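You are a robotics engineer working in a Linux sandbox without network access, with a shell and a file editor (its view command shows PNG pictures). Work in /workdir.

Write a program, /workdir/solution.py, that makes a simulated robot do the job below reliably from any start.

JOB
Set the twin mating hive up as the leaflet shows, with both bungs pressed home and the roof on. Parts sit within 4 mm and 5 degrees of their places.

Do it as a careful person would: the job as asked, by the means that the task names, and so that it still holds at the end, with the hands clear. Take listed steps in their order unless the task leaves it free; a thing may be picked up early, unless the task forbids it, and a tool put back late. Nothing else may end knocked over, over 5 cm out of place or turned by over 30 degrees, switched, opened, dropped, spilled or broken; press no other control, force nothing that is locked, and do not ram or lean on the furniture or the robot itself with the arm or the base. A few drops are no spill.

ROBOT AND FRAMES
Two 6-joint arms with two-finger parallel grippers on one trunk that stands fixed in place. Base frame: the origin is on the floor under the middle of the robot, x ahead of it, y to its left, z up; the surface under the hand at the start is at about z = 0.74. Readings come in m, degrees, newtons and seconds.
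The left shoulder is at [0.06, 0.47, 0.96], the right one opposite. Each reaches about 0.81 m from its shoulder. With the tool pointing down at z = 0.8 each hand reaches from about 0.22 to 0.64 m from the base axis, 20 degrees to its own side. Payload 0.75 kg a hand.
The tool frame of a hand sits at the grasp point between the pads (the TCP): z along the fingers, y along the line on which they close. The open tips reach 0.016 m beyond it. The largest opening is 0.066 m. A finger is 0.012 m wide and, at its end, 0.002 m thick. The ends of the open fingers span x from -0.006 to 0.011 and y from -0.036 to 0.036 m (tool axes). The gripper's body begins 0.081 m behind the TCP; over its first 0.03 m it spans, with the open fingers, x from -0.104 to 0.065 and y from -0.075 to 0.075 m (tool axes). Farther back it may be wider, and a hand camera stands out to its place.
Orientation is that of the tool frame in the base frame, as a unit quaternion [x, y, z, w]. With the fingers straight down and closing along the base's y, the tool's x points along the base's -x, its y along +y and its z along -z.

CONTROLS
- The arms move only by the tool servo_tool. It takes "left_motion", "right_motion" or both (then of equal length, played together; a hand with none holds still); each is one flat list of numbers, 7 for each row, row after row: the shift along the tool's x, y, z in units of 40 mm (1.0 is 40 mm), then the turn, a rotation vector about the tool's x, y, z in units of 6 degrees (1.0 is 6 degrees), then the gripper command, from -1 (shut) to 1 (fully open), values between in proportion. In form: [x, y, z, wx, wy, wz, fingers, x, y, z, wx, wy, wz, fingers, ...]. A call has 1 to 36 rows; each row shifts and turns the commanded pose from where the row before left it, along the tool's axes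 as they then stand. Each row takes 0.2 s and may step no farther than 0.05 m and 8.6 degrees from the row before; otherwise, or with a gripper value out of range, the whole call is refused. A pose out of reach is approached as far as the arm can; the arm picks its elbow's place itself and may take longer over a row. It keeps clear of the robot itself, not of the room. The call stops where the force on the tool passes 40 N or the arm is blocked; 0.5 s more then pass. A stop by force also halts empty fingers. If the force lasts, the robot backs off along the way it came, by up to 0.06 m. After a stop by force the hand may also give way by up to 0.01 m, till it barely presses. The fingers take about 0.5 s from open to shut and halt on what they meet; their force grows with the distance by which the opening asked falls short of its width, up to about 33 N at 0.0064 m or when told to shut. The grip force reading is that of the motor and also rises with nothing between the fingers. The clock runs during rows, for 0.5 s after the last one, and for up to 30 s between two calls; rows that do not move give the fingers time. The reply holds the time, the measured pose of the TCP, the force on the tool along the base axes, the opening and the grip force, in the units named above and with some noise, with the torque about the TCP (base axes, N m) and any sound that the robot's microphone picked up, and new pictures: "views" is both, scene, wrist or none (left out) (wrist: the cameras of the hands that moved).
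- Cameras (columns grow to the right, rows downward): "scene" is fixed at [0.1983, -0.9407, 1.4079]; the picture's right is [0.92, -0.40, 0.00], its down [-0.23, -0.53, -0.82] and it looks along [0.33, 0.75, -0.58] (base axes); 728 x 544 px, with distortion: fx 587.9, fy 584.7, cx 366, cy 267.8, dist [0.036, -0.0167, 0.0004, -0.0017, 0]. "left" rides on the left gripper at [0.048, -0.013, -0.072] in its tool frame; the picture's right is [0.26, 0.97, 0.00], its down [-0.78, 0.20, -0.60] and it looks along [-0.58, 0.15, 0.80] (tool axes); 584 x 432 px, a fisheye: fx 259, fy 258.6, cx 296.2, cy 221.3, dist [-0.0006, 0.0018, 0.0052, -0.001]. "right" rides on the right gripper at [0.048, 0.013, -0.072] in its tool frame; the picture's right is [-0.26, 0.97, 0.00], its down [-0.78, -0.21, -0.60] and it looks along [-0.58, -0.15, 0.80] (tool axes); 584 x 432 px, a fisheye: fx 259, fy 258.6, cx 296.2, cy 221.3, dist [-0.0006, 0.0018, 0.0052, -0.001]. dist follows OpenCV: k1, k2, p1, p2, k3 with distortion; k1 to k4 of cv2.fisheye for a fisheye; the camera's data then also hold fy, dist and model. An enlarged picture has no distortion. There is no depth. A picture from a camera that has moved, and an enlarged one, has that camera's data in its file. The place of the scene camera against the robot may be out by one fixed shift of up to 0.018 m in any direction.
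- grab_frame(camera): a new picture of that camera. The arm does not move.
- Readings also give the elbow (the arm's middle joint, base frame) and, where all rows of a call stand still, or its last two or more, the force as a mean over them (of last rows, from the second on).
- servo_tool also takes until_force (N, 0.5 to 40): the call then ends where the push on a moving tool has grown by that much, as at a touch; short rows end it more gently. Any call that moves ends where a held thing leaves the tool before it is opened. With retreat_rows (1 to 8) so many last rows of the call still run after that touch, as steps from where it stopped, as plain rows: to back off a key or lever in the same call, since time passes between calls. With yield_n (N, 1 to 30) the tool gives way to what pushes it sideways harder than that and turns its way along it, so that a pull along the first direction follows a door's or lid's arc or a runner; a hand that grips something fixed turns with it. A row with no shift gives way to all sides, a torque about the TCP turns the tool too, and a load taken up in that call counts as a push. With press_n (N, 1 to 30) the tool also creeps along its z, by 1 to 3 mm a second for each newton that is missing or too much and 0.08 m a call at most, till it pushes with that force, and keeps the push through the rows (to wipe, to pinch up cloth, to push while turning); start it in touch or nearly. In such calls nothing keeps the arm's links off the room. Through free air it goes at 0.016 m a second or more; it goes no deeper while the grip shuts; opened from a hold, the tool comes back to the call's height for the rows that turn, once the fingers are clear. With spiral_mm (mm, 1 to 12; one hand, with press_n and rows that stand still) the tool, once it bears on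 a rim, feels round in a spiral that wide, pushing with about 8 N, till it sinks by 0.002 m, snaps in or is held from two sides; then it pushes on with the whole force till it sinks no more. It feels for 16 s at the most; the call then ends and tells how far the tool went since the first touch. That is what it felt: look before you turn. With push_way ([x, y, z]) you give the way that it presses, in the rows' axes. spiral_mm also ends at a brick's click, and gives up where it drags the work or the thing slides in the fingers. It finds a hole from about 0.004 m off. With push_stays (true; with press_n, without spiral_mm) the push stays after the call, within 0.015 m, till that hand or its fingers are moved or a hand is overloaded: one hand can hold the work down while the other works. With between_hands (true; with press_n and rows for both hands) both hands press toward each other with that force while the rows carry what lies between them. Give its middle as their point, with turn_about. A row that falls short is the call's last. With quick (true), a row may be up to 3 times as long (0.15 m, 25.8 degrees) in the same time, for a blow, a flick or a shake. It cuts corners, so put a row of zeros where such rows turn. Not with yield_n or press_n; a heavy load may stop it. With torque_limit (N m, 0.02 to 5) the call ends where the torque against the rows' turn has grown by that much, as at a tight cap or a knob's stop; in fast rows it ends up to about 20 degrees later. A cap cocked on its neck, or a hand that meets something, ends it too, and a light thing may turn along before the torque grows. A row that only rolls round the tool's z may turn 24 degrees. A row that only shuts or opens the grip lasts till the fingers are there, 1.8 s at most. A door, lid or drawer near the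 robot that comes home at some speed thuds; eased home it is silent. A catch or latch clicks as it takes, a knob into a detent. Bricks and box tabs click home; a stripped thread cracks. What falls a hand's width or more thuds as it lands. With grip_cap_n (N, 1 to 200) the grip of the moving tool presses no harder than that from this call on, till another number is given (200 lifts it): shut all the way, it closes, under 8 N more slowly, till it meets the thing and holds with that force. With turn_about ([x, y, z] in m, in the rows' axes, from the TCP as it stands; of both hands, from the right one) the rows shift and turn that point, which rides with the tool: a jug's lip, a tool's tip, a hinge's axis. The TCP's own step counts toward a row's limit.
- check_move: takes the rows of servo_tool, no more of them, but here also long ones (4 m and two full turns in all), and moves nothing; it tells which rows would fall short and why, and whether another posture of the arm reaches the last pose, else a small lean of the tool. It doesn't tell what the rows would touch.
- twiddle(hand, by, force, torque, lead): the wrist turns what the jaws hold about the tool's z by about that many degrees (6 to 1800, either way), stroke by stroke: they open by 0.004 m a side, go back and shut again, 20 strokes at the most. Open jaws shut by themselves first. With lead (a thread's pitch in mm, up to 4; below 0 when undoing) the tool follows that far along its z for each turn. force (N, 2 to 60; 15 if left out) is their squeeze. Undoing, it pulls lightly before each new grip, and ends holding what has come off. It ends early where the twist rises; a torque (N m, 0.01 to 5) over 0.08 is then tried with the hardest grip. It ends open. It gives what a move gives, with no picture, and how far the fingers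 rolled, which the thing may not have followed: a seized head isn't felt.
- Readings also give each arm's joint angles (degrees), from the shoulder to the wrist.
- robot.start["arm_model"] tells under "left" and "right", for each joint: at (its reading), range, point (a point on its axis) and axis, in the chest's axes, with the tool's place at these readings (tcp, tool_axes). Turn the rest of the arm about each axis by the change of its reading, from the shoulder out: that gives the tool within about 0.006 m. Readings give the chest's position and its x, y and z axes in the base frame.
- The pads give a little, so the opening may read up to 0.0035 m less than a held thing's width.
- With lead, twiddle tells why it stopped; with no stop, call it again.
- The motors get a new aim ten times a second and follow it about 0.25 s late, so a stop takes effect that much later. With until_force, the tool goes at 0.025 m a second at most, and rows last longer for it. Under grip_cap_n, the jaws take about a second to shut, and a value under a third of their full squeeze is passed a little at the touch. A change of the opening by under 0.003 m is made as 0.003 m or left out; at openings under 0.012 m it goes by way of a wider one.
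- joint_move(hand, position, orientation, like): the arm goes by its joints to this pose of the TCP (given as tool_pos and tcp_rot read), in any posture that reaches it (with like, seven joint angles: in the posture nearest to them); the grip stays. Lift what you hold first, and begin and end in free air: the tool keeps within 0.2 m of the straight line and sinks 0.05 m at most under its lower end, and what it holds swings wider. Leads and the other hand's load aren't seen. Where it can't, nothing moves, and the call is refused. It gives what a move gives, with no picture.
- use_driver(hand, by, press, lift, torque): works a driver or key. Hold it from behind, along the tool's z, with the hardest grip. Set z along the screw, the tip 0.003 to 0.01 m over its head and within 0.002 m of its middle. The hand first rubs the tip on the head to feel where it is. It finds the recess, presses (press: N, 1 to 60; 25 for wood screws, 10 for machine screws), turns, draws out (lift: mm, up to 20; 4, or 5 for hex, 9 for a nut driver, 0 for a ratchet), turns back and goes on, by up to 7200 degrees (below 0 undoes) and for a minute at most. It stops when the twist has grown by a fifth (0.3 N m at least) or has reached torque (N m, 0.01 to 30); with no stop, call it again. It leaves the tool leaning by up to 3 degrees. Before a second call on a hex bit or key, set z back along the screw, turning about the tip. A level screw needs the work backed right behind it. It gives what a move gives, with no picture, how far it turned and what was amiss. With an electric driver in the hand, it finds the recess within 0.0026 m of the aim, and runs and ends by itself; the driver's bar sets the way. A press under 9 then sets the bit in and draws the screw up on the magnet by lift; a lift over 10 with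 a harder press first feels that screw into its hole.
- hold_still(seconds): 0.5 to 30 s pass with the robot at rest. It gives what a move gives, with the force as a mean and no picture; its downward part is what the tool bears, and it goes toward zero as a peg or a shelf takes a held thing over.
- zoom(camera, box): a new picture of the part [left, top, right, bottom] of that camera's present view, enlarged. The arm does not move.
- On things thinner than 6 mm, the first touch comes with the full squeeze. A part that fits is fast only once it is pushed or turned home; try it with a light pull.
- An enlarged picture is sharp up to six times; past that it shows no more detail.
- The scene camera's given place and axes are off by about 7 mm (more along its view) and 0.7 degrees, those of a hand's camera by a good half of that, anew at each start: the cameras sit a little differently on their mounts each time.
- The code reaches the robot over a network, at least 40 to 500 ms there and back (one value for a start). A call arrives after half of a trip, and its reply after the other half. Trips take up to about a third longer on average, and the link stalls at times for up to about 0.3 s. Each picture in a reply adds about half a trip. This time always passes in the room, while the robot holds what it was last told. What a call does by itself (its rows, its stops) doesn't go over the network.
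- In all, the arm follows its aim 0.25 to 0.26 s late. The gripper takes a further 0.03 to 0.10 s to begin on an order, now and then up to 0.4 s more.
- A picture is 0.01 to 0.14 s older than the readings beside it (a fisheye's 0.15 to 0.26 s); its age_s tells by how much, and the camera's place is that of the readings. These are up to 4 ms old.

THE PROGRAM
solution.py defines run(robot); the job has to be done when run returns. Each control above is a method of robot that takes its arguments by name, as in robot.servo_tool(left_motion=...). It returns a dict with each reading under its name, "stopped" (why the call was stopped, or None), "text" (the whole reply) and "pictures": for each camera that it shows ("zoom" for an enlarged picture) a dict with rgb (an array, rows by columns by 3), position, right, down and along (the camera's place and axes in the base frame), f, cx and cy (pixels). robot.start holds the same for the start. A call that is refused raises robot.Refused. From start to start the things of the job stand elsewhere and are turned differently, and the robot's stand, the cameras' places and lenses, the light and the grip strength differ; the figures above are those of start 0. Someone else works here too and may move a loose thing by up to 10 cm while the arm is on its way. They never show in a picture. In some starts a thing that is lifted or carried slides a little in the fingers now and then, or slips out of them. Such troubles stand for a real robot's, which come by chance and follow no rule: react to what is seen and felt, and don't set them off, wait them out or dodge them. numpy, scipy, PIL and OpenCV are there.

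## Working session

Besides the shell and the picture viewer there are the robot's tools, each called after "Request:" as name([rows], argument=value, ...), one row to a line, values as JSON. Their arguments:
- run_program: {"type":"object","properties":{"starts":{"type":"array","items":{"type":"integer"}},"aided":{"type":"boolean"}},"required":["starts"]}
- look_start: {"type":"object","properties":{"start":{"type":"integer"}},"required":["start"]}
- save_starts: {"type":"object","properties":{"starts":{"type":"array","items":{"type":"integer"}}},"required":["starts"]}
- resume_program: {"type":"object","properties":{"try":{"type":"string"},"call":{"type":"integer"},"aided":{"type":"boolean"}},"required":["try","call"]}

Start 0 reads:
t: 0.0
left_tool_pos: [0.2789, 0.0754, 1.0728]
left_tcp_rot: [0.002, 1.0, 0.007, -0.003]
left_wrist_force: [-0.1, 0.0, -0.1]
left_wrist_torque: [0.0, 0.0, 0.01]
left_grip_width: 0.066
left_gripper_force: 0.1
left_joint angles: [61.0, 20.1, 0.0, 60.1, 0.0, 100.8, 60.7]
left_elbow: [0.137, 0.3311, 1.2209]
right_tool_pos: [0.2675, -0.1077, 1.074]
right_tcp_rot: [-0.003, 1.0, -0.006, -0.004]
right_wrist_force: [-0.6, 0.0, -0.5]
right_wrist_torque: [0.02, -0.03, 0.03]
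right_grip_width: 0.066
right_gripper_force: 0.1
right_joint angles: [60.1, 12.4, 0.0, 71.2, 0.2, 97.3, 59.8]
right_elbow: [0.121, -0.3639, 1.24]
chest position: [0.0001, 0.0, 0.96]
chest axes: [[1.0, 0.0, 0.0], [0.0, 1.0, 0.0], [0.0, 0.0, 1.0]]
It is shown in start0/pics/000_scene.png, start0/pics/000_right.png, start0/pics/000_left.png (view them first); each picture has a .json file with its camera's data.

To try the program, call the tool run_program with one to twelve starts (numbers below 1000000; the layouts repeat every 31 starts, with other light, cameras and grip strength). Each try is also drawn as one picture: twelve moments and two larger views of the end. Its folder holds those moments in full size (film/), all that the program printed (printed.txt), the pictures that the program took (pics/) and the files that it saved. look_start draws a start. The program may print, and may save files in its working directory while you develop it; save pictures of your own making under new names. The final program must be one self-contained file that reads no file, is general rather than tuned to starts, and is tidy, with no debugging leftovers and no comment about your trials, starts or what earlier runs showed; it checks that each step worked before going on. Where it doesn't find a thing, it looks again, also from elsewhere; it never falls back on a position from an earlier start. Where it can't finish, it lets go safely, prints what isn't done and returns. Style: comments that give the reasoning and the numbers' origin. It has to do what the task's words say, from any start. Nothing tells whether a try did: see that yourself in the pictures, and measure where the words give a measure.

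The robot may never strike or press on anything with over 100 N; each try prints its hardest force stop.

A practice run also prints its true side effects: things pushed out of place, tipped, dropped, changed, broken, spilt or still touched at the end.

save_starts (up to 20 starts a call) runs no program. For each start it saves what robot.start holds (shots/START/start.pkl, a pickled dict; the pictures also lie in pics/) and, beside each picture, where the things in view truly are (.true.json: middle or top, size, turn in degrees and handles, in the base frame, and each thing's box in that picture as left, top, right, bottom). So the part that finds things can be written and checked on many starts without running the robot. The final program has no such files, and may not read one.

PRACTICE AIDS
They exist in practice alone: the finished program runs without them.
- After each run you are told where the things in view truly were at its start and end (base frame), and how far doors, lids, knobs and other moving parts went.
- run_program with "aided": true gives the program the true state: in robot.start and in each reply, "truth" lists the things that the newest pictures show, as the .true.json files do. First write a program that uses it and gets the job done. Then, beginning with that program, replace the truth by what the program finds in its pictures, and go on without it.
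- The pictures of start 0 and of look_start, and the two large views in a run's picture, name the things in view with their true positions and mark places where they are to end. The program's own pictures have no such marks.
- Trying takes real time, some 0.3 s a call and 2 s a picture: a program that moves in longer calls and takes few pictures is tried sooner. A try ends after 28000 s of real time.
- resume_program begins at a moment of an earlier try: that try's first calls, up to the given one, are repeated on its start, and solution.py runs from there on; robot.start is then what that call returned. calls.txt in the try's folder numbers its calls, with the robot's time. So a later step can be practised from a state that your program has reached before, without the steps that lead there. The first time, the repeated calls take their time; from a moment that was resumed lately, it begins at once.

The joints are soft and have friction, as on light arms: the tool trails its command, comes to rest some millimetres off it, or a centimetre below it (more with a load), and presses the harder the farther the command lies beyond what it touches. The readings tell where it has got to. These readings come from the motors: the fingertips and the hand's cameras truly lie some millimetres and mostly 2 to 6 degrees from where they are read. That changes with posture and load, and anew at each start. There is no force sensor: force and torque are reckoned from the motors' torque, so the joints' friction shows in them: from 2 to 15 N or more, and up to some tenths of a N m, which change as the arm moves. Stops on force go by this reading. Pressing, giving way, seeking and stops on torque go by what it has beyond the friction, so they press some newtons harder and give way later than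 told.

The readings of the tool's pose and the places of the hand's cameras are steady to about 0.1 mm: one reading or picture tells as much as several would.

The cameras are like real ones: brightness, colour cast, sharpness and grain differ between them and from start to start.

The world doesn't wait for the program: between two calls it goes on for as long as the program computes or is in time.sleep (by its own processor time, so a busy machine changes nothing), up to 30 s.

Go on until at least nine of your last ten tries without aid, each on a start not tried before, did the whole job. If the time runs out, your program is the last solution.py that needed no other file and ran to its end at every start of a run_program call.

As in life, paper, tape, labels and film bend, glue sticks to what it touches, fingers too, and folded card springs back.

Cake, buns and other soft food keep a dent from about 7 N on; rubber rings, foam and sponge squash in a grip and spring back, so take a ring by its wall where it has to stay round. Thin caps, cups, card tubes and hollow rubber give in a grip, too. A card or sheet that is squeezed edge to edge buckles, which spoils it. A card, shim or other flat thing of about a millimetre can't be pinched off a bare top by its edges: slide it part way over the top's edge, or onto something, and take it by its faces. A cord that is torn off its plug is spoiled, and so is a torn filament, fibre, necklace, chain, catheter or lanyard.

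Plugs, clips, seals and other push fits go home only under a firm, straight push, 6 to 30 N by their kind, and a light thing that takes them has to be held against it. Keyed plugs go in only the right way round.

```bash
cd /workdir; ls -laR . | head -50; cat start0/pics/*.json; nproc; free -g; python3 -c "import sys, cv2, scipy, numpy; print(sys.version, cv2.__version__, scipy.__version__, numpy.__version__)"; pip list 2>/dev/null
```

```text
.:
total 16
drwxr-xr-x  4 agent agent 4096 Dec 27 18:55 .
drwxr-xr-x 22 root  root  4096 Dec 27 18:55 ..
drwxr-xr-x  2 agent agent 4096 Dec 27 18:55 pics
drwxr-xr-x  3 agent agent 4096 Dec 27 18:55 start0

./pics:
total 8
drwxr-xr-x 2 agent agent 4096 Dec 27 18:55 .
drwxr-xr-x 4 agent agent 4096 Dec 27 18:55 ..

./start0:
total 12
drwxr-xr-x 3 agent agent 4096 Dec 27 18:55 .
drwxr-xr-x 4 agent agent 4096 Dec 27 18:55 ..
drwxr-xr-x 2 agent agent 4096 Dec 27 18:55 pics

./start0/pics:
total 1312
drwxr-xr-x 2 agent agent   4096 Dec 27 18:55 .
drwxr-xr-x 3 agent agent   4096 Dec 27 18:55 ..
-rw-r--r-- 1 agent agent    271 Jan  1  1970 000_left.json
-rw-r--r-- 1 agent agent 356945 Jan  1  1970 000_left.png
-rw-r--r-- 1 agent agent    276 Jan  1  1970 000_right.json
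-rw-r--r-- 1 agent agent 412197 Jan  1  1970 000_right.png
-rw-r--r-- 1 agent agent    275 Jan  1  1970 000_scene.json
-rw-r--r-- 1 agent agent 545341 Jan  1  1970 000_scene.png
{"position": [0.2315, 0.0612, 1.1459], "right": [-0.252, 0.9676, 0.0168], "down": [0.781, 0.193, 0.5941], "along": [0.5716, 0.1628, -0.8042], "f": 259.0, "cx": 296.2, "cy": 221.3, "fy": 258.6, "dist": [-0.0006, 0.0018, 0.0052, -0.001], "model": "fisheye", "age_s": 0.236}{"position": [0.2199, -0.0941, 1.1468], "right": [0.2513, 0.9678, -0.0123], "down": [0.7821, -0.1956, 0.5916], "along": [0.5703, -0.1582, -0.806], "f": 259.0, "cx": 296.2, "cy": 221.3, "fy": 258.6, "dist": [-0.0006, 0.0018, 0.0052, -0.001], "model": "fisheye", "age_s": 0.233}{"position": [0.1983, -0.9407, 1.4079], "right": [0.9165, -0.4001, 0.0], "down": [-0.2318, -0.531, -0.8151], "along": [0.3261, 0.747, -0.5794], "f": 587.9, "cx": 366.0, "cy": 267.8, "fy": 584.7, "dist": [0.036, -0.0167, 0.0004, -0.0017, 0], "model": "radial", "age_s": 0.087}2
               total        used        free      shared  buff/cache   available
Mem:               3           0           3           0           0           3
Swap:              0           0           0
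3.13.15 (main, Aug  5 2026, 12:25:43) [GCC 15.3.0] 4.12.0 1.16.1 2.3.5
```

View /workdir/start0/pics/000_scene.png

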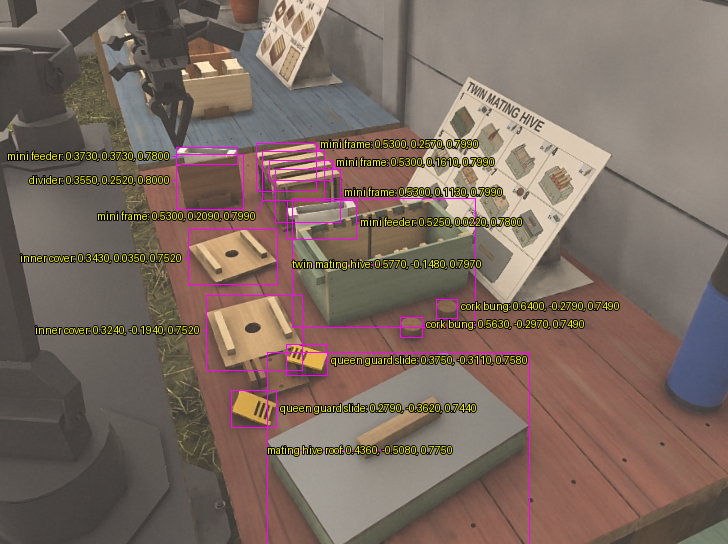

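View /workdir/start0/pics/000_right.png

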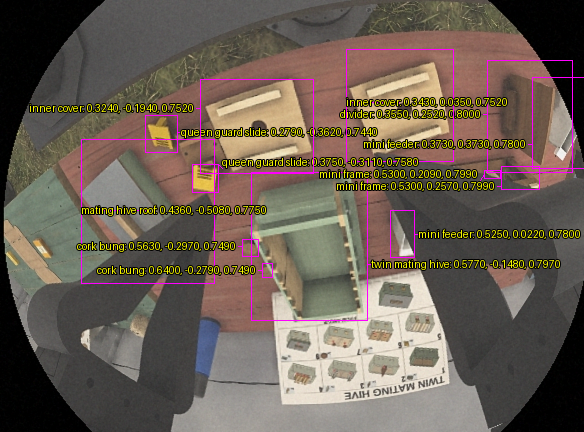

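View /workdir/start0/pics/000_left.png

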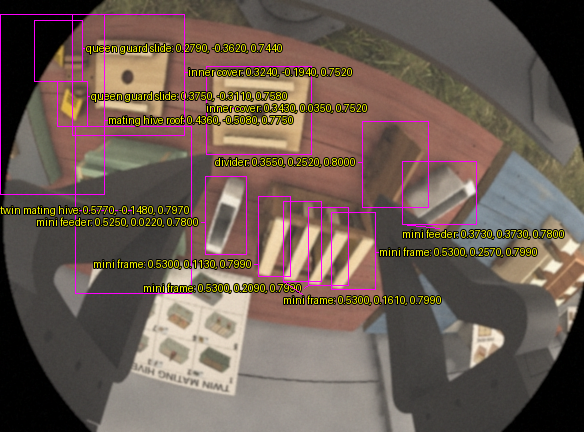

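Request:
save_starts(starts=[0,1,2,3,4,5,6,7,8,9,10,11,12,13,14,15,16,17,18,19])

```text
shots/0: start.pkl, pics/000_scene.true.json, pics/000_right.true.json, pics/000_left.true.json
shots/1: start.pkl, pics/000_scene.true.json, pics/000_right.true.json, pics/000_left.true.json
shots/2: start.pkl, pics/000_scene.true.json, pics/000_right.true.json, pics/000_left.true.json
shots/3: start.pkl, pics/000_scene.true.json, pics/000_right.true.json, pics/000_left.true.json
shots/4: start.pkl, pics/000_scene.true.json, pics/000_right.true.json, pics/000_left.true.json
shots/5: start.pkl, pics/000_scene.true.json, pics/000_right.true.json, pics/000_left.true.json
shots/6: start.pkl, pics/000_scene.true.json, pics/000_right.true.json, pics/000_left.true.json
shots/7: start.pkl, pics/000_scene.true.json, pics/000_right.true.json, pics/000_left.true.json
shots/8: start.pkl, pics/000_scene.true.json, pics/000_right.true.json, pics/000_left.true.json
shots/9: start.pkl, pics/000_scene.true.json, pics/000_right.true.json, pics/000_left.true.json
shots/10: start.pkl, pics/000_scene.true.json, pics/000_right.true.json, pics/000_left.true.json
shots/11: start.pkl, pics/000_scene.true.json, pics/000_right.true.json, pics/000_left.true.json
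shots/12: start.pkl, pics/000_scene.true.json, pics/000_right.true.json, pics/000_left.true.json
shots/13: start.pkl, pics/000_scene.true.json, pics/000_right.true.json, pics/000_left.true.json
shots/14: start.pkl, pics/000_scene.true.json, pics/000_right.true.json, pics/000_left.true.json
shots/15: start.pkl, pics/000_scene.true.json, pics/000_right.true.json, pics/000_left.true.json
shots/16: start.pkl, pics/000_scene.true.json, pics/000_right.true.json, pics/000_left.true.json
shots/17: start.pkl, pics/000_scene.true.json, pics/000_right.true.json, pics/000_left.true.json
shots/18: start.pkl, pics/000_scene.true.json, pics/000_right.true.json, pics/000_left.true.json
shots/19: start.pkl, pics/000_scene.true.json, pics/000_right.true.json, pics/000_left.true.json
```

Request:
look_start(start=1)

```text
t: 0.0
left_tool_pos: [0.3311, 0.1232, 1.0118]
left_tcp_rot: [0.002, 1.0, 0.007, -0.004]
left_wrist_force: [0.1, -0.6, 0.0]
left_wrist_torque: [-0.03, -0.01, 0.02]
left_grip_width: 0.0659
left_gripper_force: 0.0
left_joint angles: [52.0, 16.9, 0.0, 76.6, -0.1, 87.5, 51.8]
left_elbow: [0.1488, 0.356, 1.2299]
right_tool_pos: [0.2704, -0.0995, 1.0706]
right_tcp_rot: [-0.002, 1.0, -0.006, -0.004]
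right_wrist_force: [0.2, 0.3, 0.6]
right_wrist_torque: [-0.05, 0.02, -0.01]
right_grip_width: 0.0659
right_gripper_force: 0.1
right_joint angles: [60.4, 14.2, 0.0, 69.3, 0.1, 97.4, 60.1]
right_elbow: [0.1251, -0.356, 1.236]
chest position: [0.0001, 0.0, 0.96]
chest axes: [[1.0, 0.0, 0.0], [0.0, 1.0, 0.0], [0.0, 0.0, 1.0]]
pictures: runs/002_start1/pics/000_scene.png, runs/002_start1/pics/000_right.png, runs/002_start1/pics/000_left.png
```

```bash
cd /workdir; ls -R shots/0 runs; cat shots/0/pics/000_scene.true.json; echo; python3 -c "
import pickle
d=pickle.load(open('shots/0/start.pkl','rb'))
for k,v in d.items():
    if k=='pictures':
        for c,p in v.items(): print(c,{a:(b.shape if a=='rgb' else b) for a,b in p.items()})
    else: print(k,':',v)
"
```

```text
runs:
002_start1

runs/002_start1:
pics

runs/002_start1/pics:
000_left.json
000_left.png
000_right.json
000_right.png
000_scene.json
000_scene.png

shots/0:
pics
start.pkl

shots/0/pics:
000_left.json
000_left.png
000_left.true.json
000_right.json
000_right.png
000_right.true.json
000_scene.json
000_scene.png
000_scene.true.json
{"time_s": 0.0, "things": [{"name": "twin mating hive", "centre": [0.577, -0.148, 0.797], "size": [0.298, 0.164, 0.115], "yaw": -179.0, "tilt": 0, "foot_top_z": [0.74, 0.855], "box": [292, 198, 475, 327]}, {"name": "divider", "centre": [0.355, 0.252, 0.8], "size": [0.127, 0.006, 0.104], "yaw": 0.0, "tilt": 0, "foot_top_z": [0.748, 0.852], "box": [176, 154, 243, 209]}, {"name": "mini frame", "centre": [0.53, 0.257, 0.799], "size": [0.132, 0.022, 0.09], "yaw": 0.0, "tilt": 0, "foot_top_z": [0.754, 0.844], "box": [256, 143, 316, 191]}, {"name": "mini frame", "centre": [0.53, 0.209, 0.799], "size": [0.132, 0.022, 0.09], "yaw": 0.0, "tilt": 0, "foot_top_z": [0.754, 0.844], "box": [262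, 151, 324, 200]}, {"name": "mini frame", "centre": [0.53, 0.161, 0.799], "size": [0.132, 0.022, 0.09], "yaw": 0.0, "tilt": 0, "foot_top_z": [0.754, 0.844], "box": [269, 160, 332, 180]}, {"name": "mini frame", "centre": [0.53, 0.113, 0.799], "size": [0.132, 0.022, 0.09], "yaw": 0.0, "tilt": 0, "foot_top_z": [0.754, 0.844], "box": [275, 169, 340, 222]}, {"name": "mini feeder", "centre": [0.525, 0.022, 0.78], "size": [0.132, 0.032, 0.08], "yaw": -8.0, "tilt": 0, "foot_top_z": [0.74, 0.82], "box": [287, 200, 356, 239]}, {"name": "queen guard slide", "centre": [0.279, -0.362, 0.744], "size": [0.04, 0.024, 0.055], "yaw": -120.0, "tilt": 64, "foot_top_z": [0.722, 0.767], "box": [231, 390, 276, 427]}, {"name": "inner cover", "centre": [0.343, 0.035, 0.752], "size": [0.122, 0.141, 0.024], "yaw": 10.0, "tilt": 0, "foot_top_z": [0.74, 0.763], "box": [188, 229, 277, 284]}, {"name": "mini feeder", "centre": [0.373, 0.373, 0.78], "size": [0.132, 0.032, 0.08], "yaw": -30.0, "tilt": 0, "foot_top_z": [0.74, 0.82], "box": [176, 147, 237, 164]}, {"name": "queen guard slide", "centre": [0.375, -0.311, 0.758], "size": [0.04, 0.024, 0.055], "yaw": 58.0, "tilt": 102, "foot_top_z": [0.738, 0.778], "box": [286, 344, 327, 375]}, {"name": "inner cover", "centre": [0.324, -0.194, 0.752], "size": [0.122, 0.141, 0.024], "yaw": 1.0, "tilt": 0, "foot_top_z": [0.74, 0.763], "box": [206, 295, 302, 370]}, {"name": "mating hive roof", "centre": [0.436, -0.508, 0.775], "size": [0.29, 0.166, 0.07], "yaw": 10.0, "tilt": 0, "foot_top_z": [0.74, 0.81], "box": [267, 352, 529, 546]}, {"name": "cork bung", "centre": [0.563, -0.297, 0.749], "size": [0.035, 0.035, 0.019], "yaw": -156.0, "tilt": 0, "foot_top_z": [0.74, 0.759], "box": [400, 317, 422, 337]}, {"name": "cork bung", "centre": [0.64, -0.279, 0.749], "size":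 [0.035, 0.035, 0.019], "yaw": -169.0, "tilt": 0, "foot_top_z": [0.74, 0.759], "box": [436, 299, 457, 318]}]}
stopped : None
text : t: 0.0
left_tool_pos: [0.2789, 0.0754, 1.0728]
left_tcp_rot: [0.002, 1.0, 0.007, -0.003]
left_wrist_force: [-0.1, 0.0, -0.1]
left_wrist_torque: [0.0, 0.0, 0.01]
left_grip_width: 0.066
left_gripper_force: 0.1
left_joint angles: [61.0, 20.1, 0.0, 60.1, 0.0, 100.8, 60.7]
left_elbow: [0.137, 0.3311, 1.2209]
right_tool_pos: [0.2675, -0.1077, 1.074]
right_tcp_rot: [-0.003, 1.0, -0.006, -0.004]
right_wrist_force: [-0.6, 0.0, -0.5]
right_wrist_torque: [0.02, -0.03, 0.03]
right_grip_width: 0.066
right_gripper_force: 0.1
right_joint angles: [60.1, 12.4, 0.0, 71.2, 0.2, 97.3, 59.8]
right_elbow: [0.121, -0.3639, 1.24]
chest position: [0.0001, 0.0, 0.96]
chest axes: [[1.0, 0.0, 0.0], [0.0, 1.0, 0.0], [0.0, 0.0, 1.0]]
t : 0.0
left_tool_pos : [0.2789, 0.0754, 1.0728]
left_tcp_rot : [0.002, 1.0, 0.007, -0.003]
left_wrist_force : [-0.1, 0.0, -0.1]
left_wrist_torque : [0.0, 0.0, 0.01]
left_grip_width : 0.066
left_gripper_force : 0.1
left_joint angles : [61.0, 20.1, 0.0, 60.1, 0.0, 100.8, 60.7]
left_elbow : [0.137, 0.3311, 1.2209]
right_tool_pos : [0.2675, -0.1077, 1.074]
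right_tcp_rot : [-0.003, 1.0, -0.006, -0.004]
right_wrist_force : [-0.6, 0.0, -0.5]
right_wrist_torque : [0.02, -0.03, 0.03]
right_grip_width : 0.066
right_gripper_force : 0.1
right_joint angles : [60.1, 12.4, 0.0, 71.2, 0.2, 97.3, 59.8]
right_elbow : [0.121, -0.3639, 1.24]
chest position : [0.0001, 0.0, 0.96]
chest axes : [[1.0, 0.0, 0.0], [0.0, 1.0, 0.0], [0.0, 0.0, 1.0]]
scene {'position': array([ 0.1983, -0.9407,  1.4079]), 'right': array([ 0.9165, -0.4001,  0.    ]), 'down': array([-0.2318, -0.531 , -0.8151]), 'along': array([ 0.3261,  0.747 , -0.5794]), 'f': 587.9, 'cx': 366.0, 'cy': 267.8, 'fy': 584.7, 'dist': array([ 0.036 , -0.0167,  0.0004, -0.0017,  0.    ]), 'model': 'radial', 'age_s': 0.087, 'rgb': (544, 728, 3)}
right {'position': array([ 0.2199, -0.0941,  1.1468]), 'right': array([ 0.2513,  0.9678, -0.0123]), 'down': array([ 0.7821, -0.1956,  0.5916]), 'along': array([ 0.5703, -0.1582, -0.806 ]), 'f': 259.0, 'cx': 296.2, 'cy': 221.3, 'fy': 258.6, 'dist': array([-0.0006,  0.0018,  0.0052, -0.001 ]), 'model': 'fisheye', 'age_s': 0.233, 'rgb': (432, 584, 3)}
left {'position': array([0.2315, 0.0612, 1.1459]), 'right': array([-0.252 ,  0.9676,  0.0168]), 'down': array([0.781 , 0.193 , 0.5941]), 'along': array([ 0.5716,  0.1628, -0.8042]), 'f': 259.0, 'cx': 296.2, 'cy': 221.3, 'fy': 258.6, 'dist': array([-0.0006,  0.0018,  0.0052, -0.001 ]), 'model': 'fisheye', 'age_s': 0.236, 'rgb': (432, 584, 3)}
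arm_model : {'left': {'at': [60.98, 20.06, 0.0, 60.12, 0.04, 100.75, 60.7], 'range': [[-175.0, 175.0], [-104.0, 70.0], [0.0, 0.0], [2.0, 178.0], [-175.0, 175.0], [-105.0, 126.0], [-175.0, 175.0]], 'point': [[0.06, 0.47, -0.0481], [0.06, 0.47, 0.0], [0.06, 0.47, 0.0], [0.1371, 0.3311, 0.2614], [0.2327, 0.1588, 0.2955], [0.2805, 0.0726, 0.3125], [0.2796, 0.0741, 0.2078]], 'axis': [[0.0, 0.0, -1.0], [0.8744, 0.4851, 0.0], [0.0, 0.0, 0.0], [0.8744, 0.4851, 0.0], [-0.478, 0.8616, -0.1705], [0.8745, 0.485, -0.0007], [0.0085, -0.0139, 0.9999]], 'slides': [False, False, False, False, False, False, False], 'tcp': [0.2788, 0.0754, 0.1128], 'tool_axes': [[-1.0, 0.0042, 0.0078], [0.0043, 0.9999, 0.0139], [-0.0077, 0.0139, -0.9999]]}, 'right': {'at': [60.14, 12.39, 0.0, 71.18, 0.16, 97.31, 59.83], 'range': [[-175.0, 175.0], [-104.0, 70.0], [0.0, 0.0], [2.0, 178.0], [-175.0, 175.0], [-105.0, 126.0], [-175.0, 175.0]], 'point': [[0.06, -0.47, -0.048], [0.06, -0.47, 0.0], [0.06, -0.47, 0.0], [0.121, -0.3637, 0.2802], [0.22, -0.1914, 0.3026], [0.2694, -0.1052, 0.3139], [0.2684, -0.1065, 0.2091]], 'axis': [[0.0, 0.0, 1.0], [-0.8672, 0.4979, 0.0], [0.0, 0.0, 0.0], [-0.8672, 0.4979, 0.0], [0.4948, 0.8618, 0.112], [-0.8674, 0.4976, 0.0028], [-0.0101, -0.0119, -0.9999]], 'slides': [False, False, False, False, False, False, False], 'tcp': [0.2675, -0.1076, 0.1141], 'tool_axes': [[-0.9999, -0.0048, 0.0093], [-0.0049, 0.9999, -0.0119], [-0.0093, -0.0119, -0.9999]]}}
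```

View /workdir/runs/002_start1/pics/000_scene.png

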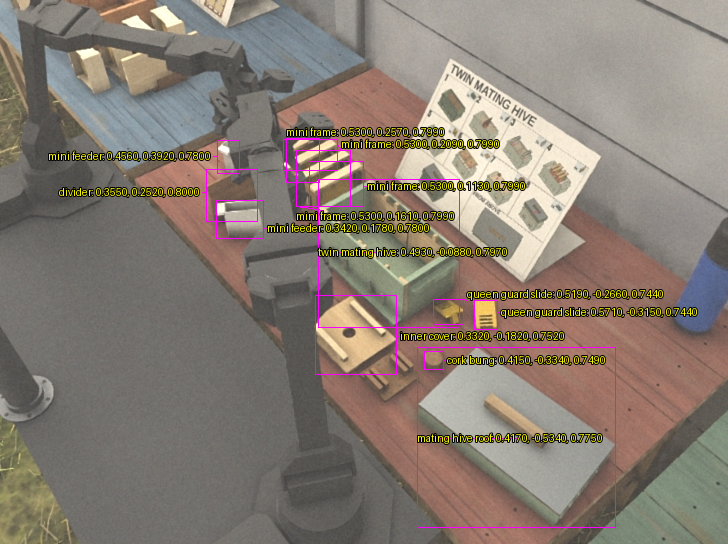

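View /workdir/shots/0/pics/000_scene.png

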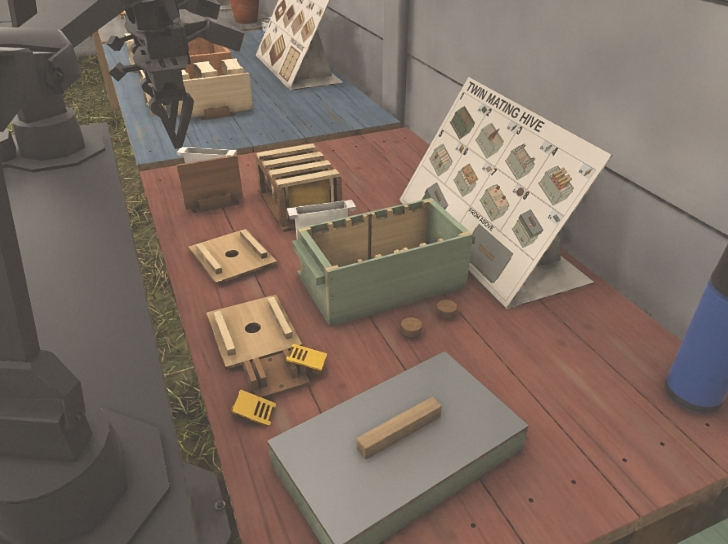

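```bash
cd /workdir; cat > dump.py <<'E'
import json,sys,glob
for s in sys.argv[1:]:
    seen={}
    for c in ['scene','left','right']:
        for t in json.load(open(f'shots/{s}/pics/000_{c}.true.json'))['things']:
            seen[(t['name'],tuple(t['centre']))]=t
    cam=json.load(open(f'shots/{s}/pics/000_scene.json'))
    print('== start',s,cam['position'],cam['f'])
    for k in sorted(seen):
        t=seen[k]
        print('  %-20s'%t['name'],t['centre'],t['size'],'yaw',t['yaw'],'tilt',t['tilt'],t['foot_top_z'],{a:b for a,b in t.items() if a not in('name','centre','size','yaw','tilt','foot_top_z','box')})
E
python3 dump.py 1 2 3 4 5 6 7 8 9
cat > solution.py <<'E'
import numpy as np
from PIL import Image
def run(robot):
    for i,box in enumerate([[400,70,620,235],[400,150,620,315],[440,95,530,163],[490,125,600,205],[420,135,520,210],[470,175,570,250],[410,180,540,300],[285,190,485,335],[200,290,350,430],[170,135,365,280],[390,290,470,345]]):
        r=robot.zoom(camera='scene',box=box)
        print(r['text'])
E
```

```text
== start 1 [-0.1728, -0.8714, 1.9322] 732.5
  cork bung            [0.415, -0.334, 0.749] [0.035, 0.035, 0.019] yaw -167.0 tilt 0 [0.74, 0.759] {}
  divider              [0.355, 0.252, 0.8] [0.127, 0.006, 0.104] yaw 0.0 tilt 0 [0.748, 0.852] {}
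  inner cover          [0.308, -0.001, 0.752] [0.122, 0.141, 0.024] yaw 174.0 tilt 0 [0.74, 0.763] {}
  inner cover          [0.332, -0.182, 0.752] [0.122, 0.141, 0.024] yaw 0.0 tilt 0 [0.74, 0.763] {}
  mating hive roof     [0.417, -0.534, 0.775] [0.29, 0.166, 0.07] yaw -82.0 tilt 0 [0.74, 0.81] {}
  mini feeder          [0.342, 0.178, 0.78] [0.132, 0.032, 0.08] yaw -32.0 tilt 0 [0.74, 0.82] {}
  mini feeder          [0.456, 0.392, 0.78] [0.132, 0.032, 0.08] yaw -158.0 tilt 0 [0.74, 0.82] {}
  mini frame           [0.53, 0.113, 0.799] [0.132, 0.022, 0.09] yaw 0.0 tilt 0 [0.754, 0.844] {}
  mini frame           [0.53, 0.161, 0.799] [0.132, 0.022, 0.09] yaw 0.0 tilt 0 [0.754, 0.844] {}
  mini frame           [0.53, 0.209, 0.799] [0.132, 0.022, 0.09] yaw 0.0 tilt 0 [0.754, 0.844] {}
  mini frame           [0.53, 0.257, 0.799] [0.132, 0.022, 0.09] yaw 0.0 tilt 0 [0.754, 0.844] {}
  queen guard slide    [0.519, -0.266, 0.744] [0.04, 0.024, 0.055] yaw -12.0 tilt 64 [0.722, 0.767] {}
  queen guard slide    [0.571, -0.315, 0.744] [0.04, 0.024, 0.055] yaw 144.0 tilt 64 [0.722, 0.767] {}
  twin mating hive     [0.493, -0.088, 0.797] [0.298, 0.164, 0.115] yaw -90.0 tilt 0 [0.74, 0.855] {}
== start 2 [-0.1057, -1.1464, 1.6644] 732.5
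  comb section         [0.369, 0.922, 0.794] [0.108, 0.048, 0.108] yaw -89.0 tilt 0 [0.74, 0.848] {}
  cork bung            [0.368, -0.393, 0.749] [0.035, 0.035, 0.019] yaw 82.0 tilt 0 [0.74, 0.759] {}
  cork bung            [0.599, -0.284, 0.749] [0.035, 0.035, 0.019] yaw 83.0 tilt 0 [0.74, 0.759] {}
  divider              [0.405, 0.252, 0.8] [0.127, 0.006, 0.104] yaw 0.0 tilt 0 [0.748, 0.852] {}
  inner cover          [0.38, 0.01, 0.752] [0.122, 0.141, 0.024] yaw -19.0 tilt 0 [0.74, 0.763] {}
  inner cover          [0.399, -0.174, 0.752] [0.122, 0.141, 0.024] yaw 1.0 tilt 0 [0.74, 0.763] {}
  mating hive roof     [0.565, -0.525, 0.775] [0.29, 0.166, 0.07] yaw -171.0 tilt 0 [0.74, 0.81] {}
  mini feeder          [0.393, 0.156, 0.78] [0.132, 0.032, 0.08] yaw 13.0 tilt 0 [0.74, 0.82] {}
  mini feeder          [0.576, 0.356, 0.78] [0.132, 0.032, 0.08] yaw 37.0 tilt 0 [0.74, 0.82] {}
  mini frame           [0.58, 0.113, 0.799] [0.132, 0.022, 0.09] yaw 0.0 tilt 0 [0.754, 0.844] {}
  mini frame           [0.58, 0.161, 0.799] [0.132, 0.022, 0.09] yaw 0.0 tilt 0 [0.754, 0.844] {}
  mini frame           [0.58, 0.209, 0.799] [0.132, 0.022, 0.09] yaw 0.0 tilt 0 [0.754, 0.844] {}
  mini frame           [0.58, 0.257, 0.799] [0.132, 0.022, 0.09] yaw 0.0 tilt 0 [0.754, 0.844] {}
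  queen guard slide    [0.521, -0.337, 0.744] [0.04, 0.024, 0.055] yaw 55.0 tilt 64 [0.722, 0.767] {}
  queen guard slide    [0.657, -0.372, 0.744] [0.04, 0.024, 0.055] yaw -180.0 tilt 64 [0.722, 0.767] {}
  twin mating hive     [0.574, -0.093, 0.797] [0.298, 0.164, 0.115] yaw -95.0 tilt 0 [0.74, 0.855] {}
== start 3 [0.1285, 0.8274, 2.089] 722.0
  cork bung            [0.339, -0.288, 0.749] [0.035, 0.035, 0.019] yaw 46.0 tilt 0 [0.74, 0.759] {}
  cork bung            [0.717, -0.166, 0.749] [0.035, 0.035, 0.019] yaw 29.0 tilt 0 [0.74, 0.759] {}
  divider              [0.405, 0.402, 0.8] [0.127, 0.006, 0.104] yaw 0.0 tilt 0 [0.748, 0.852] {}
  inner cover          [0.371, 0.184, 0.752] [0.122, 0.141, 0.024] yaw 15.0 tilt 0 [0.74, 0.763] {}
  inner cover          [0.375, -0.013, 0.752] [0.122, 0.141, 0.024] yaw 1.0 tilt 0 [0.74, 0.763] {}
  mating hive roof     [0.596, -0.373, 0.775] [0.29, 0.166, 0.07] yaw 121.0 tilt 0 [0.74, 0.81] {}
  mini feeder          [0.307, 0.375, 0.78] [0.132, 0.032, 0.08] yaw -92.0 tilt 0 [0.74, 0.82] {}
  mini feeder          [0.489, 0.517, 0.78] [0.132, 0.032, 0.08] yaw -107.0 tilt 0 [0.74, 0.82] {}
  mini frame           [0.58, 0.263, 0.799] [0.132, 0.022, 0.09] yaw 0.0 tilt 0 [0.754, 0.844] {}
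  mini frame           [0.58, 0.311, 0.799] [0.132, 0.022, 0.09] yaw 0.0 tilt 0 [0.754, 0.844] {}
  mini frame           [0.58, 0.359, 0.799] [0.132, 0.022, 0.09] yaw 0.0 tilt 0 [0.754, 0.844] {}
  mini frame           [0.58, 0.407, 0.799] [0.132, 0.022, 0.09] yaw 0.0 tilt 0 [0.754, 0.844] {}
  queen guard slide    [0.318, -0.178, 0.744] [0.04, 0.024, 0.055] yaw 11.0 tilt 64 [0.722, 0.767] {}
  queen guard slide    [0.375, -0.236, 0.744] [0.04, 0.024, 0.055] yaw 152.0 tilt 64 [0.722, 0.767] {}
  twin mating hive     [0.621, 0.052, 0.797] [0.298, 0.164, 0.115] yaw -76.0 tilt 0 [0.74, 0.855] {}
== start 4 [0.0418, -0.6209, 1.9903] 732.5
  cork bung            [0.424, -0.131, 0.749] [0.035, 0.035, 0.019] yaw -110.0 tilt 0 [0.74, 0.759] {}
  cork bung            [0.586, -0.119, 0.749] [0.035, 0.035, 0.019] yaw 116.0 tilt 0 [0.74, 0.759] {}
  divider              [0.355, 0.452, 0.8] [0.127, 0.006, 0.104] yaw 0.0 tilt 0 [0.748, 0.852] {}
  inner cover          [0.32, 0.013, 0.752] [0.122, 0.141, 0.024] yaw 4.0 tilt 0 [0.74, 0.763] {}
  inner cover          [0.345, 0.205, 0.752] [0.122, 0.141, 0.024] yaw 4.0 tilt 0 [0.74, 0.763] {}
  mating hive roof     [0.494, -0.297, 0.775] [0.29, 0.166, 0.07] yaw 10.0 tilt 0 [0.74, 0.81] {}
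  mini feeder          [0.32, 0.322, 0.78] [0.132, 0.032, 0.08] yaw 2.0 tilt 0 [0.74, 0.82] {}
  mini feeder          [0.355, 0.384, 0.78] [0.132, 0.032, 0.08] yaw -178.0 tilt 0 [0.74, 0.82] {}
  mini frame           [0.53, 0.313, 0.799] [0.132, 0.022, 0.09] yaw 0.0 tilt 0 [0.754, 0.844] {}
  mini frame           [0.53, 0.361, 0.799] [0.132, 0.022, 0.09] yaw 0.0 tilt 0 [0.754, 0.844] {}
  mini frame           [0.53, 0.409, 0.799] [0.132, 0.022, 0.09] yaw 0.0 tilt 0 [0.754, 0.844] {}
  mini frame           [0.53, 0.457, 0.799] [0.132, 0.022, 0.09] yaw 0.0 tilt 0 [0.754, 0.844] {}
  queen guard slide    [0.299, -0.22, 0.744] [0.04, 0.024, 0.055] yaw -148.0 tilt 64 [0.722, 0.767] {}
  queen guard slide    [0.349, -0.105, 0.775] [0.04, 0.024, 0.055] yaw -90.0 tilt 3 [0.747, 0.803] {}
  twin mating hive     [0.564, 0.088, 0.797] [0.298, 0.164, 0.115] yaw -107.0 tilt 0 [0.74, 0.855] {}
== start 5 [0.3547, -0.8282, 1.4555] 541.7
  cork bung            [0.304, -0.176, 0.749] [0.035, 0.035, 0.019] yaw -13.0 tilt 0 [0.74, 0.759] {}
  cork bung            [0.485, -0.194, 0.749] [0.035, 0.035, 0.019] yaw -157.0 tilt 0 [0.74, 0.759] {}
  divider              [0.405, 0.352, 0.8] [0.127, 0.006, 0.104] yaw 0.0 tilt 0 [0.748, 0.852] {}
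  inner cover          [0.36, 0.114, 0.752] [0.122, 0.141, 0.024] yaw -1.0 tilt 0 [0.74, 0.763] {}
  inner cover          [0.375, -0.052, 0.752] [0.122, 0.141, 0.024] yaw -4.0 tilt 0 [0.74, 0.763] {}
  mating hive roof     [0.462, -0.411, 0.775] [0.29, 0.166, 0.07] yaw -1.0 tilt 0 [0.74, 0.81] {}
  mini feeder          [0.296, 0.273, 0.78] [0.132, 0.032, 0.08] yaw -89.0 tilt 0 [0.74, 0.82] {}
  mini feeder          [0.485, 0.494, 0.78] [0.132, 0.032, 0.08] yaw 152.0 tilt 0 [0.74, 0.82] {}
  mini frame           [0.58, 0.213, 0.799] [0.132, 0.022, 0.09] yaw 0.0 tilt 0 [0.754, 0.844] {}
  mini frame           [0.58, 0.261, 0.799] [0.132, 0.022, 0.09] yaw 0.0 tilt 0 [0.754, 0.844] {}
  mini frame           [0.58, 0.309, 0.799] [0.132, 0.022, 0.09] yaw 0.0 tilt 0 [0.754, 0.844] {}
  mini frame           [0.58, 0.357, 0.799] [0.132, 0.022, 0.09] yaw 0.0 tilt 0 [0.754, 0.844] {}
  queen guard slide    [0.341, -0.289, 0.744] [0.04, 0.024, 0.055] yaw -170.0 tilt 64 [0.722, 0.767] {}
  queen guard slide    [0.706, -0.117, 0.744] [0.04, 0.024, 0.055] yaw -23.0 tilt 64 [0.722, 0.767] {}
  twin mating hive     [0.55, 0.006, 0.797] [0.298, 0.164, 0.115] yaw -90.0 tilt 0 [0.74, 0.855] {}
== start 6 [-0.4111, -0.9744, 2.2083] 732.5
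  cork bung            [0.532, -0.202, 0.749] [0.035, 0.035, 0.019] yaw 4.0 tilt 0 [0.74, 0.759] {}
  cork bung            [0.591, -0.214, 0.749] [0.035, 0.035, 0.019] yaw -111.0 tilt 0 [0.74, 0.759] {}
  divider              [0.355, 0.352, 0.8] [0.127, 0.006, 0.104] yaw 0.0 tilt 0 [0.748, 0.852] {}
  inner cover          [0.31, 0.092, 0.752] [0.122, 0.141, 0.024] yaw 9.0 tilt 0 [0.74, 0.763] {}
  inner cover          [0.332, -0.082, 0.752] [0.122, 0.141, 0.024] yaw 0.0 tilt 0 [0.74, 0.763] {}
  mating hive roof     [0.533, -0.401, 0.775] [0.29, 0.166, 0.07] yaw 157.0 tilt 0 [0.74, 0.81] {}
  mini feeder          [0.299, 0.305, 0.78] [0.132, 0.032, 0.08] yaw -12.0 tilt 0 [0.74, 0.82] {}
  mini feeder          [0.373, 0.219, 0.78] [0.132, 0.032, 0.08] yaw 3.0 tilt 0 [0.74, 0.82] {}
  mini frame           [0.53, 0.213, 0.799] [0.132, 0.022, 0.09] yaw 0.0 tilt 0 [0.754, 0.844] {}
  mini frame           [0.53, 0.261, 0.799] [0.132, 0.022, 0.09] yaw 0.0 tilt 0 [0.754, 0.844] {}
  mini frame           [0.53, 0.309, 0.799] [0.132, 0.022, 0.09] yaw 0.0 tilt 0 [0.754, 0.844] {}
  mini frame           [0.53, 0.357, 0.799] [0.132, 0.022, 0.09] yaw 0.0 tilt 0 [0.754, 0.844] {}
  queen guard slide    [0.328, -0.213, 0.76] [0.04, 0.024, 0.055] yaw -33.0 tilt 89 [0.747, 0.772] {}
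  queen guard slide    [0.43, -0.179, 0.744] [0.04, 0.024, 0.055] yaw -36.0 tilt 64 [0.722, 0.767] {}
  twin mating hive     [0.498, 0.001, 0.797] [0.298, 0.164, 0.115] yaw -91.0 tilt 0 [0.74, 0.855] {}
== start 7 [0.0979, -0.7557, 1.6734] 502.5
  cork bung            [0.606, -0.242, 0.749] [0.035, 0.035, 0.019] yaw -60.0 tilt 0 [0.74, 0.759] {}
  cork bung            [0.684, -0.367, 0.749] [0.035, 0.035, 0.019] yaw -35.0 tilt 0 [0.74, 0.759] {}
  divider              [0.405, 0.302, 0.8] [0.127, 0.006, 0.104] yaw 0.0 tilt 0 [0.748, 0.852] {}
  inner cover          [0.383, 0.074, 0.752] [0.122, 0.141, 0.024] yaw 16.0 tilt 0 [0.74, 0.763] {}
  inner cover          [0.388, -0.108, 0.752] [0.122, 0.141, 0.024] yaw -9.0 tilt 0 [0.74, 0.763] {}
  mating hive roof     [0.46, -0.442, 0.775] [0.29, 0.166, 0.07] yaw -144.0 tilt 0 [0.74, 0.81] {}
  mini feeder          [0.347, 0.41, 0.78] [0.132, 0.032, 0.08] yaw -14.0 tilt 0 [0.74, 0.82] {}
  mini feeder          [0.523, 0.407, 0.78] [0.132, 0.032, 0.08] yaw -12.0 tilt 0 [0.74, 0.82] {}
  mini frame           [0.58, 0.163, 0.799] [0.132, 0.022, 0.09] yaw 0.0 tilt 0 [0.754, 0.844] {}
  mini frame           [0.58, 0.211, 0.799] [0.132, 0.022, 0.09] yaw 0.0 tilt 0 [0.754, 0.844] {}
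  mini frame           [0.58, 0.259, 0.799] [0.132, 0.022, 0.09] yaw 0.0 tilt 0 [0.754, 0.844] {}
  mini frame           [0.58, 0.307, 0.799] [0.132, 0.022, 0.09] yaw 0.0 tilt 0 [0.754, 0.844] {}
  queen guard slide    [0.298, -0.18, 0.752] [0.04, 0.024, 0.055] yaw 147.0 tilt 90 [0.74, 0.764] {}
  queen guard slide    [0.706, -0.206, 0.744] [0.04, 0.024, 0.055] yaw 22.0 tilt 64 [0.722, 0.767] {}
  twin mating hive     [0.56, -0.05, 0.797] [0.298, 0.164, 0.115] yaw -90.0 tilt 0 [0.74, 0.855] {}
== start 8 [0.1774, -0.8104, 1.4342] 538.6
  cork bung            [0.454, -0.195, 0.749] [0.035, 0.035, 0.019] yaw 180.0 tilt 0 [0.74, 0.759] {}
  cork bung            [0.713, -0.228, 0.749] [0.035, 0.035, 0.019] yaw -7.0 tilt 0 [0.74, 0.759] {}
  divider              [0.355, 0.352, 0.8] [0.127, 0.006, 0.104] yaw 0.0 tilt 0 [0.748, 0.852] {}
  inner cover          [0.31, -0.09, 0.752] [0.122, 0.141, 0.024] yaw 5.0 tilt 0 [0.74, 0.763] {}
  inner cover          [0.328, 0.08, 0.752] [0.122, 0.141, 0.024] yaw 2.0 tilt 0 [0.74, 0.763] {}
  mating hive roof     [0.401, -0.425, 0.775] [0.29, 0.166, 0.07] yaw 171.0 tilt 0 [0.74, 0.81] {}
  mini feeder          [0.377, 0.255, 0.78] [0.132, 0.032, 0.08] yaw 135.0 tilt 0 [0.74, 0.82] {}
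  mini feeder          [0.483, 0.439, 0.78] [0.132, 0.032, 0.08] yaw -38.0 tilt 0 [0.74, 0.82] {}
  mini frame           [0.53, 0.213, 0.799] [0.132, 0.022, 0.09] yaw 0.0 tilt 0 [0.754, 0.844] {}
  mini frame           [0.53, 0.261, 0.799] [0.132, 0.022, 0.09] yaw 0.0 tilt 0 [0.754, 0.844] {}
  mini frame           [0.53, 0.309, 0.799] [0.132, 0.022, 0.09] yaw 0.0 tilt 0 [0.754, 0.844] {}
  mini frame           [0.53, 0.357, 0.799] [0.132, 0.022, 0.09] yaw 0.0 tilt 0 [0.754, 0.844] {}
  queen guard slide    [0.446, -0.255, 0.744] [0.04, 0.024, 0.055] yaw 53.0 tilt 64 [0.722, 0.767] {}
  queen guard slide    [0.633, -0.123, 0.744] [0.04, 0.024, 0.055] yaw 12.0 tilt 64 [0.722, 0.767] {}
  twin mating hive     [0.505, 0.013, 0.797] [0.298, 0.164, 0.115] yaw -89.0 tilt 0 [0.74, 0.855] {}
== start 9 [0.318, -0.7422, 1.5871] 529.5
  cork bung            [0.356, -0.261, 0.749] [0.035, 0.035, 0.019] yaw 91.0 tilt 0 [0.74, 0.759] {}
  cork bung            [0.692, -0.171, 0.749] [0.035, 0.035, 0.019] yaw -25.0 tilt 0 [0.74, 0.759] {}
  divider              [0.405, 0.402, 0.8] [0.127, 0.006, 0.104] yaw 0.0 tilt 0 [0.748, 0.852] {}
  inner cover          [0.382, -0.032, 0.752] [0.122, 0.141, 0.024] yaw 0.0 tilt 0 [0.74, 0.763] {}
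  inner cover          [0.399, 0.134, 0.752] [0.122, 0.141, 0.024] yaw -2.0 tilt 0 [0.74, 0.763] {}
  mating hive roof     [0.524, -0.372, 0.775] [0.29, 0.166, 0.07] yaw -105.0 tilt 0 [0.74, 0.81] {}
  mini feeder          [0.372, 0.33, 0.78] [0.132, 0.032, 0.08] yaw 3.0 tilt 0 [0.74, 0.82] {}
  mini feeder          [0.425, 0.247, 0.78] [0.132, 0.032, 0.08] yaw -8.0 tilt 0 [0.74, 0.82] {}
  mini frame           [0.58, 0.263, 0.799] [0.132, 0.022, 0.09] yaw 0.0 tilt 0 [0.754, 0.844] {}
  mini frame           [0.58, 0.311, 0.799] [0.132, 0.022, 0.09] yaw 0.0 tilt 0 [0.754, 0.844] {}
  mini frame           [0.58, 0.359, 0.799] [0.132, 0.022, 0.09] yaw 0.0 tilt 0 [0.754, 0.844] {}
  mini frame           [0.58, 0.407, 0.799] [0.132, 0.022, 0.09] yaw 0.0 tilt 0 [0.754, 0.844] {}
  queen guard slide    [0.32, -0.183, 0.752] [0.04, 0.024, 0.055] yaw -139.0 tilt 90 [0.728, 0.775] {}
  queen guard slide    [0.489, -0.155, 0.744] [0.04, 0.024, 0.055] yaw 81.0 tilt 64 [0.722, 0.767] {}
  twin mating hive     [0.611, 0.045, 0.797] [0.298, 0.164, 0.115] yaw 85.0 tilt 0 [0.74, 0.855] {}
```

Request:
run_program(starts=[0], aided=true)

```text
start 0: the program ran to its end; ended at 7 s after 11 calls; force stops 0; side effects: none; picture: runs/003_start0/film.png
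truly, at the start (base frame, m): twin mating hive middle [0.577, -0.148, 0.797], turned -179.0 degrees; divider middle [0.355, 0.252, 0.8], turned 0.0 degrees; mini frame middle [0.53, 0.257, 0.799], turned 0.0 degrees; mini frame middle [0.53, 0.209, 0.799], turned 0.0 degrees; mini frame middle [0.53, 0.161, 0.799], turned 0.0 degrees; mini frame middle [0.53, 0.113, 0.799], turned 0.0 degrees; mini feeder middle [0.525, 0.022, 0.78], turned -8.0 degrees; queen guard slide middle [0.279, -0.362, 0.744], turned -120.0 degrees; inner cover middle [0.343, 0.035, 0.752], turned 10.0 degrees; mini feeder middle [0.373, 0.373, 0.78], turned -30.0 degrees; queen guard slide middle [0.375, -0.311, 0.758], turned 58.0 degrees; inner cover middle [0.324, -0.194, 0.752], turned 1.0 degrees; mating hive roof middle [0.436, -0.508, 0.775], turned 10.0 degrees; cork bung middle [0.563, -0.297, 0.749], turned -156.0 degrees; cork bung middle [0.64, -0.279, 0.749], turned -169.0 degrees
truly, at the end (base frame, m): twin mating hive middle [0.577, -0.148, 0.797], turned -179.0 degrees; divider middle [0.355, 0.252, 0.8], turned 0.0 degrees; mini frame middle [0.53, 0.257, 0.799], turned 0.0 degrees; mini frame middle [0.53, 0.209, 0.799], turned 0.0 degrees; mini frame middle [0.53, 0.161, 0.799], turned 0.0 degrees; mini frame middle [0.53, 0.113, 0.799], turned 0.0 degrees; mini feeder middle [0.525, 0.022, 0.78], turned -8.0 degrees; queen guard slide middle [0.279, -0.362, 0.744], turned -120.0 degrees; inner cover middle [0.343, 0.035, 0.752], turned 10.0 degrees; mini feeder middle [0.373, 0.373, 0.78], turned -30.0 degrees; queen guard slide middle [0.375, -0.311, 0.758], turned 58.0 degrees; inner cover middle [0.324, -0.194, 0.752], turned 1.0 degrees; mating hive roof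 middle [0.436, -0.508, 0.775], turned 10.0 degrees; cork bung middle [0.563, -0.297, 0.749], turned -156.0 degrees; cork bung middle [0.64, -0.279, 0.749], turned -169.0 degrees
3.28 times; it has an f, cx and cy of its own
3.27 times; it has an f, cx and cy of its own
7.96 times; it has an f, cx and cy of its own
6.65 times; it has an f, cx and cy of its own
7.21 times; it has an f, cx and cy of its own
7.20 times; it has an f, cx and cy of its own
4.50 times; it has an f, cx and cy of its own
3.64 times; it has an f, cx and cy of its own
3.87 times; it has an f, cx and cy of its own
3.73 times; it has an f, cx and cy of its own
9.10 times; it has an f, cx and cy of its own
```

```bash
cd /workdir; ls -R runs/003_start0; cat runs/003_start0/calls.txt; cat runs/003_start0/pics/001_zoom.json
```

```text
runs/003_start0:
calls.txt
film
film.png
pics
printed.txt
solution.py

runs/003_start0/film:
00_0s.png
01_0s.png
02_0s.png
03_6s.png
04_6s.png
05_6s.png
06_6s.png
07_6s.png
08_6s.png
09_7s.png
10_7s.png
11_7s.png

runs/003_start0/pics:
000_left.json
000_left.png
000_right.json
000_right.png
000_scene.json
000_scene.png
001_zoom.json
001_zoom.png
002_zoom.json
002_zoom.png
003_zoom.json
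003_zoom.png
004_zoom.json
004_zoom.png
005_zoom.json
005_zoom.png
006_zoom.json
006_zoom.png
007_zoom.json
007_zoom.png
008_zoom.json
008_zoom.png
009_zoom.json
009_zoom.png
011_zoom.json
011_zoom.png
012_zoom.json
012_zoom.png
1 0.2 s zoom
2 0.9 s zoom
3 1.6 s zoom
4 2.3 s zoom
5 2.9 s zoom
6 3.6 s zoom
7 4.3 s zoom
8 5.0 s zoom
9 5.6 s zoom
10 6.3 s zoom
11 7.0 s zoom
{"position": [0.1983, -0.9407, 1.4079], "right": [0.9165, -0.4001, 0.0], "down": [-0.2318, -0.531, -0.8151], "along": [0.3261, 0.747, -0.5794], "f": 1929.5, "cx": -107.1, "cy": 650.5, "age_s": 0.069}
```

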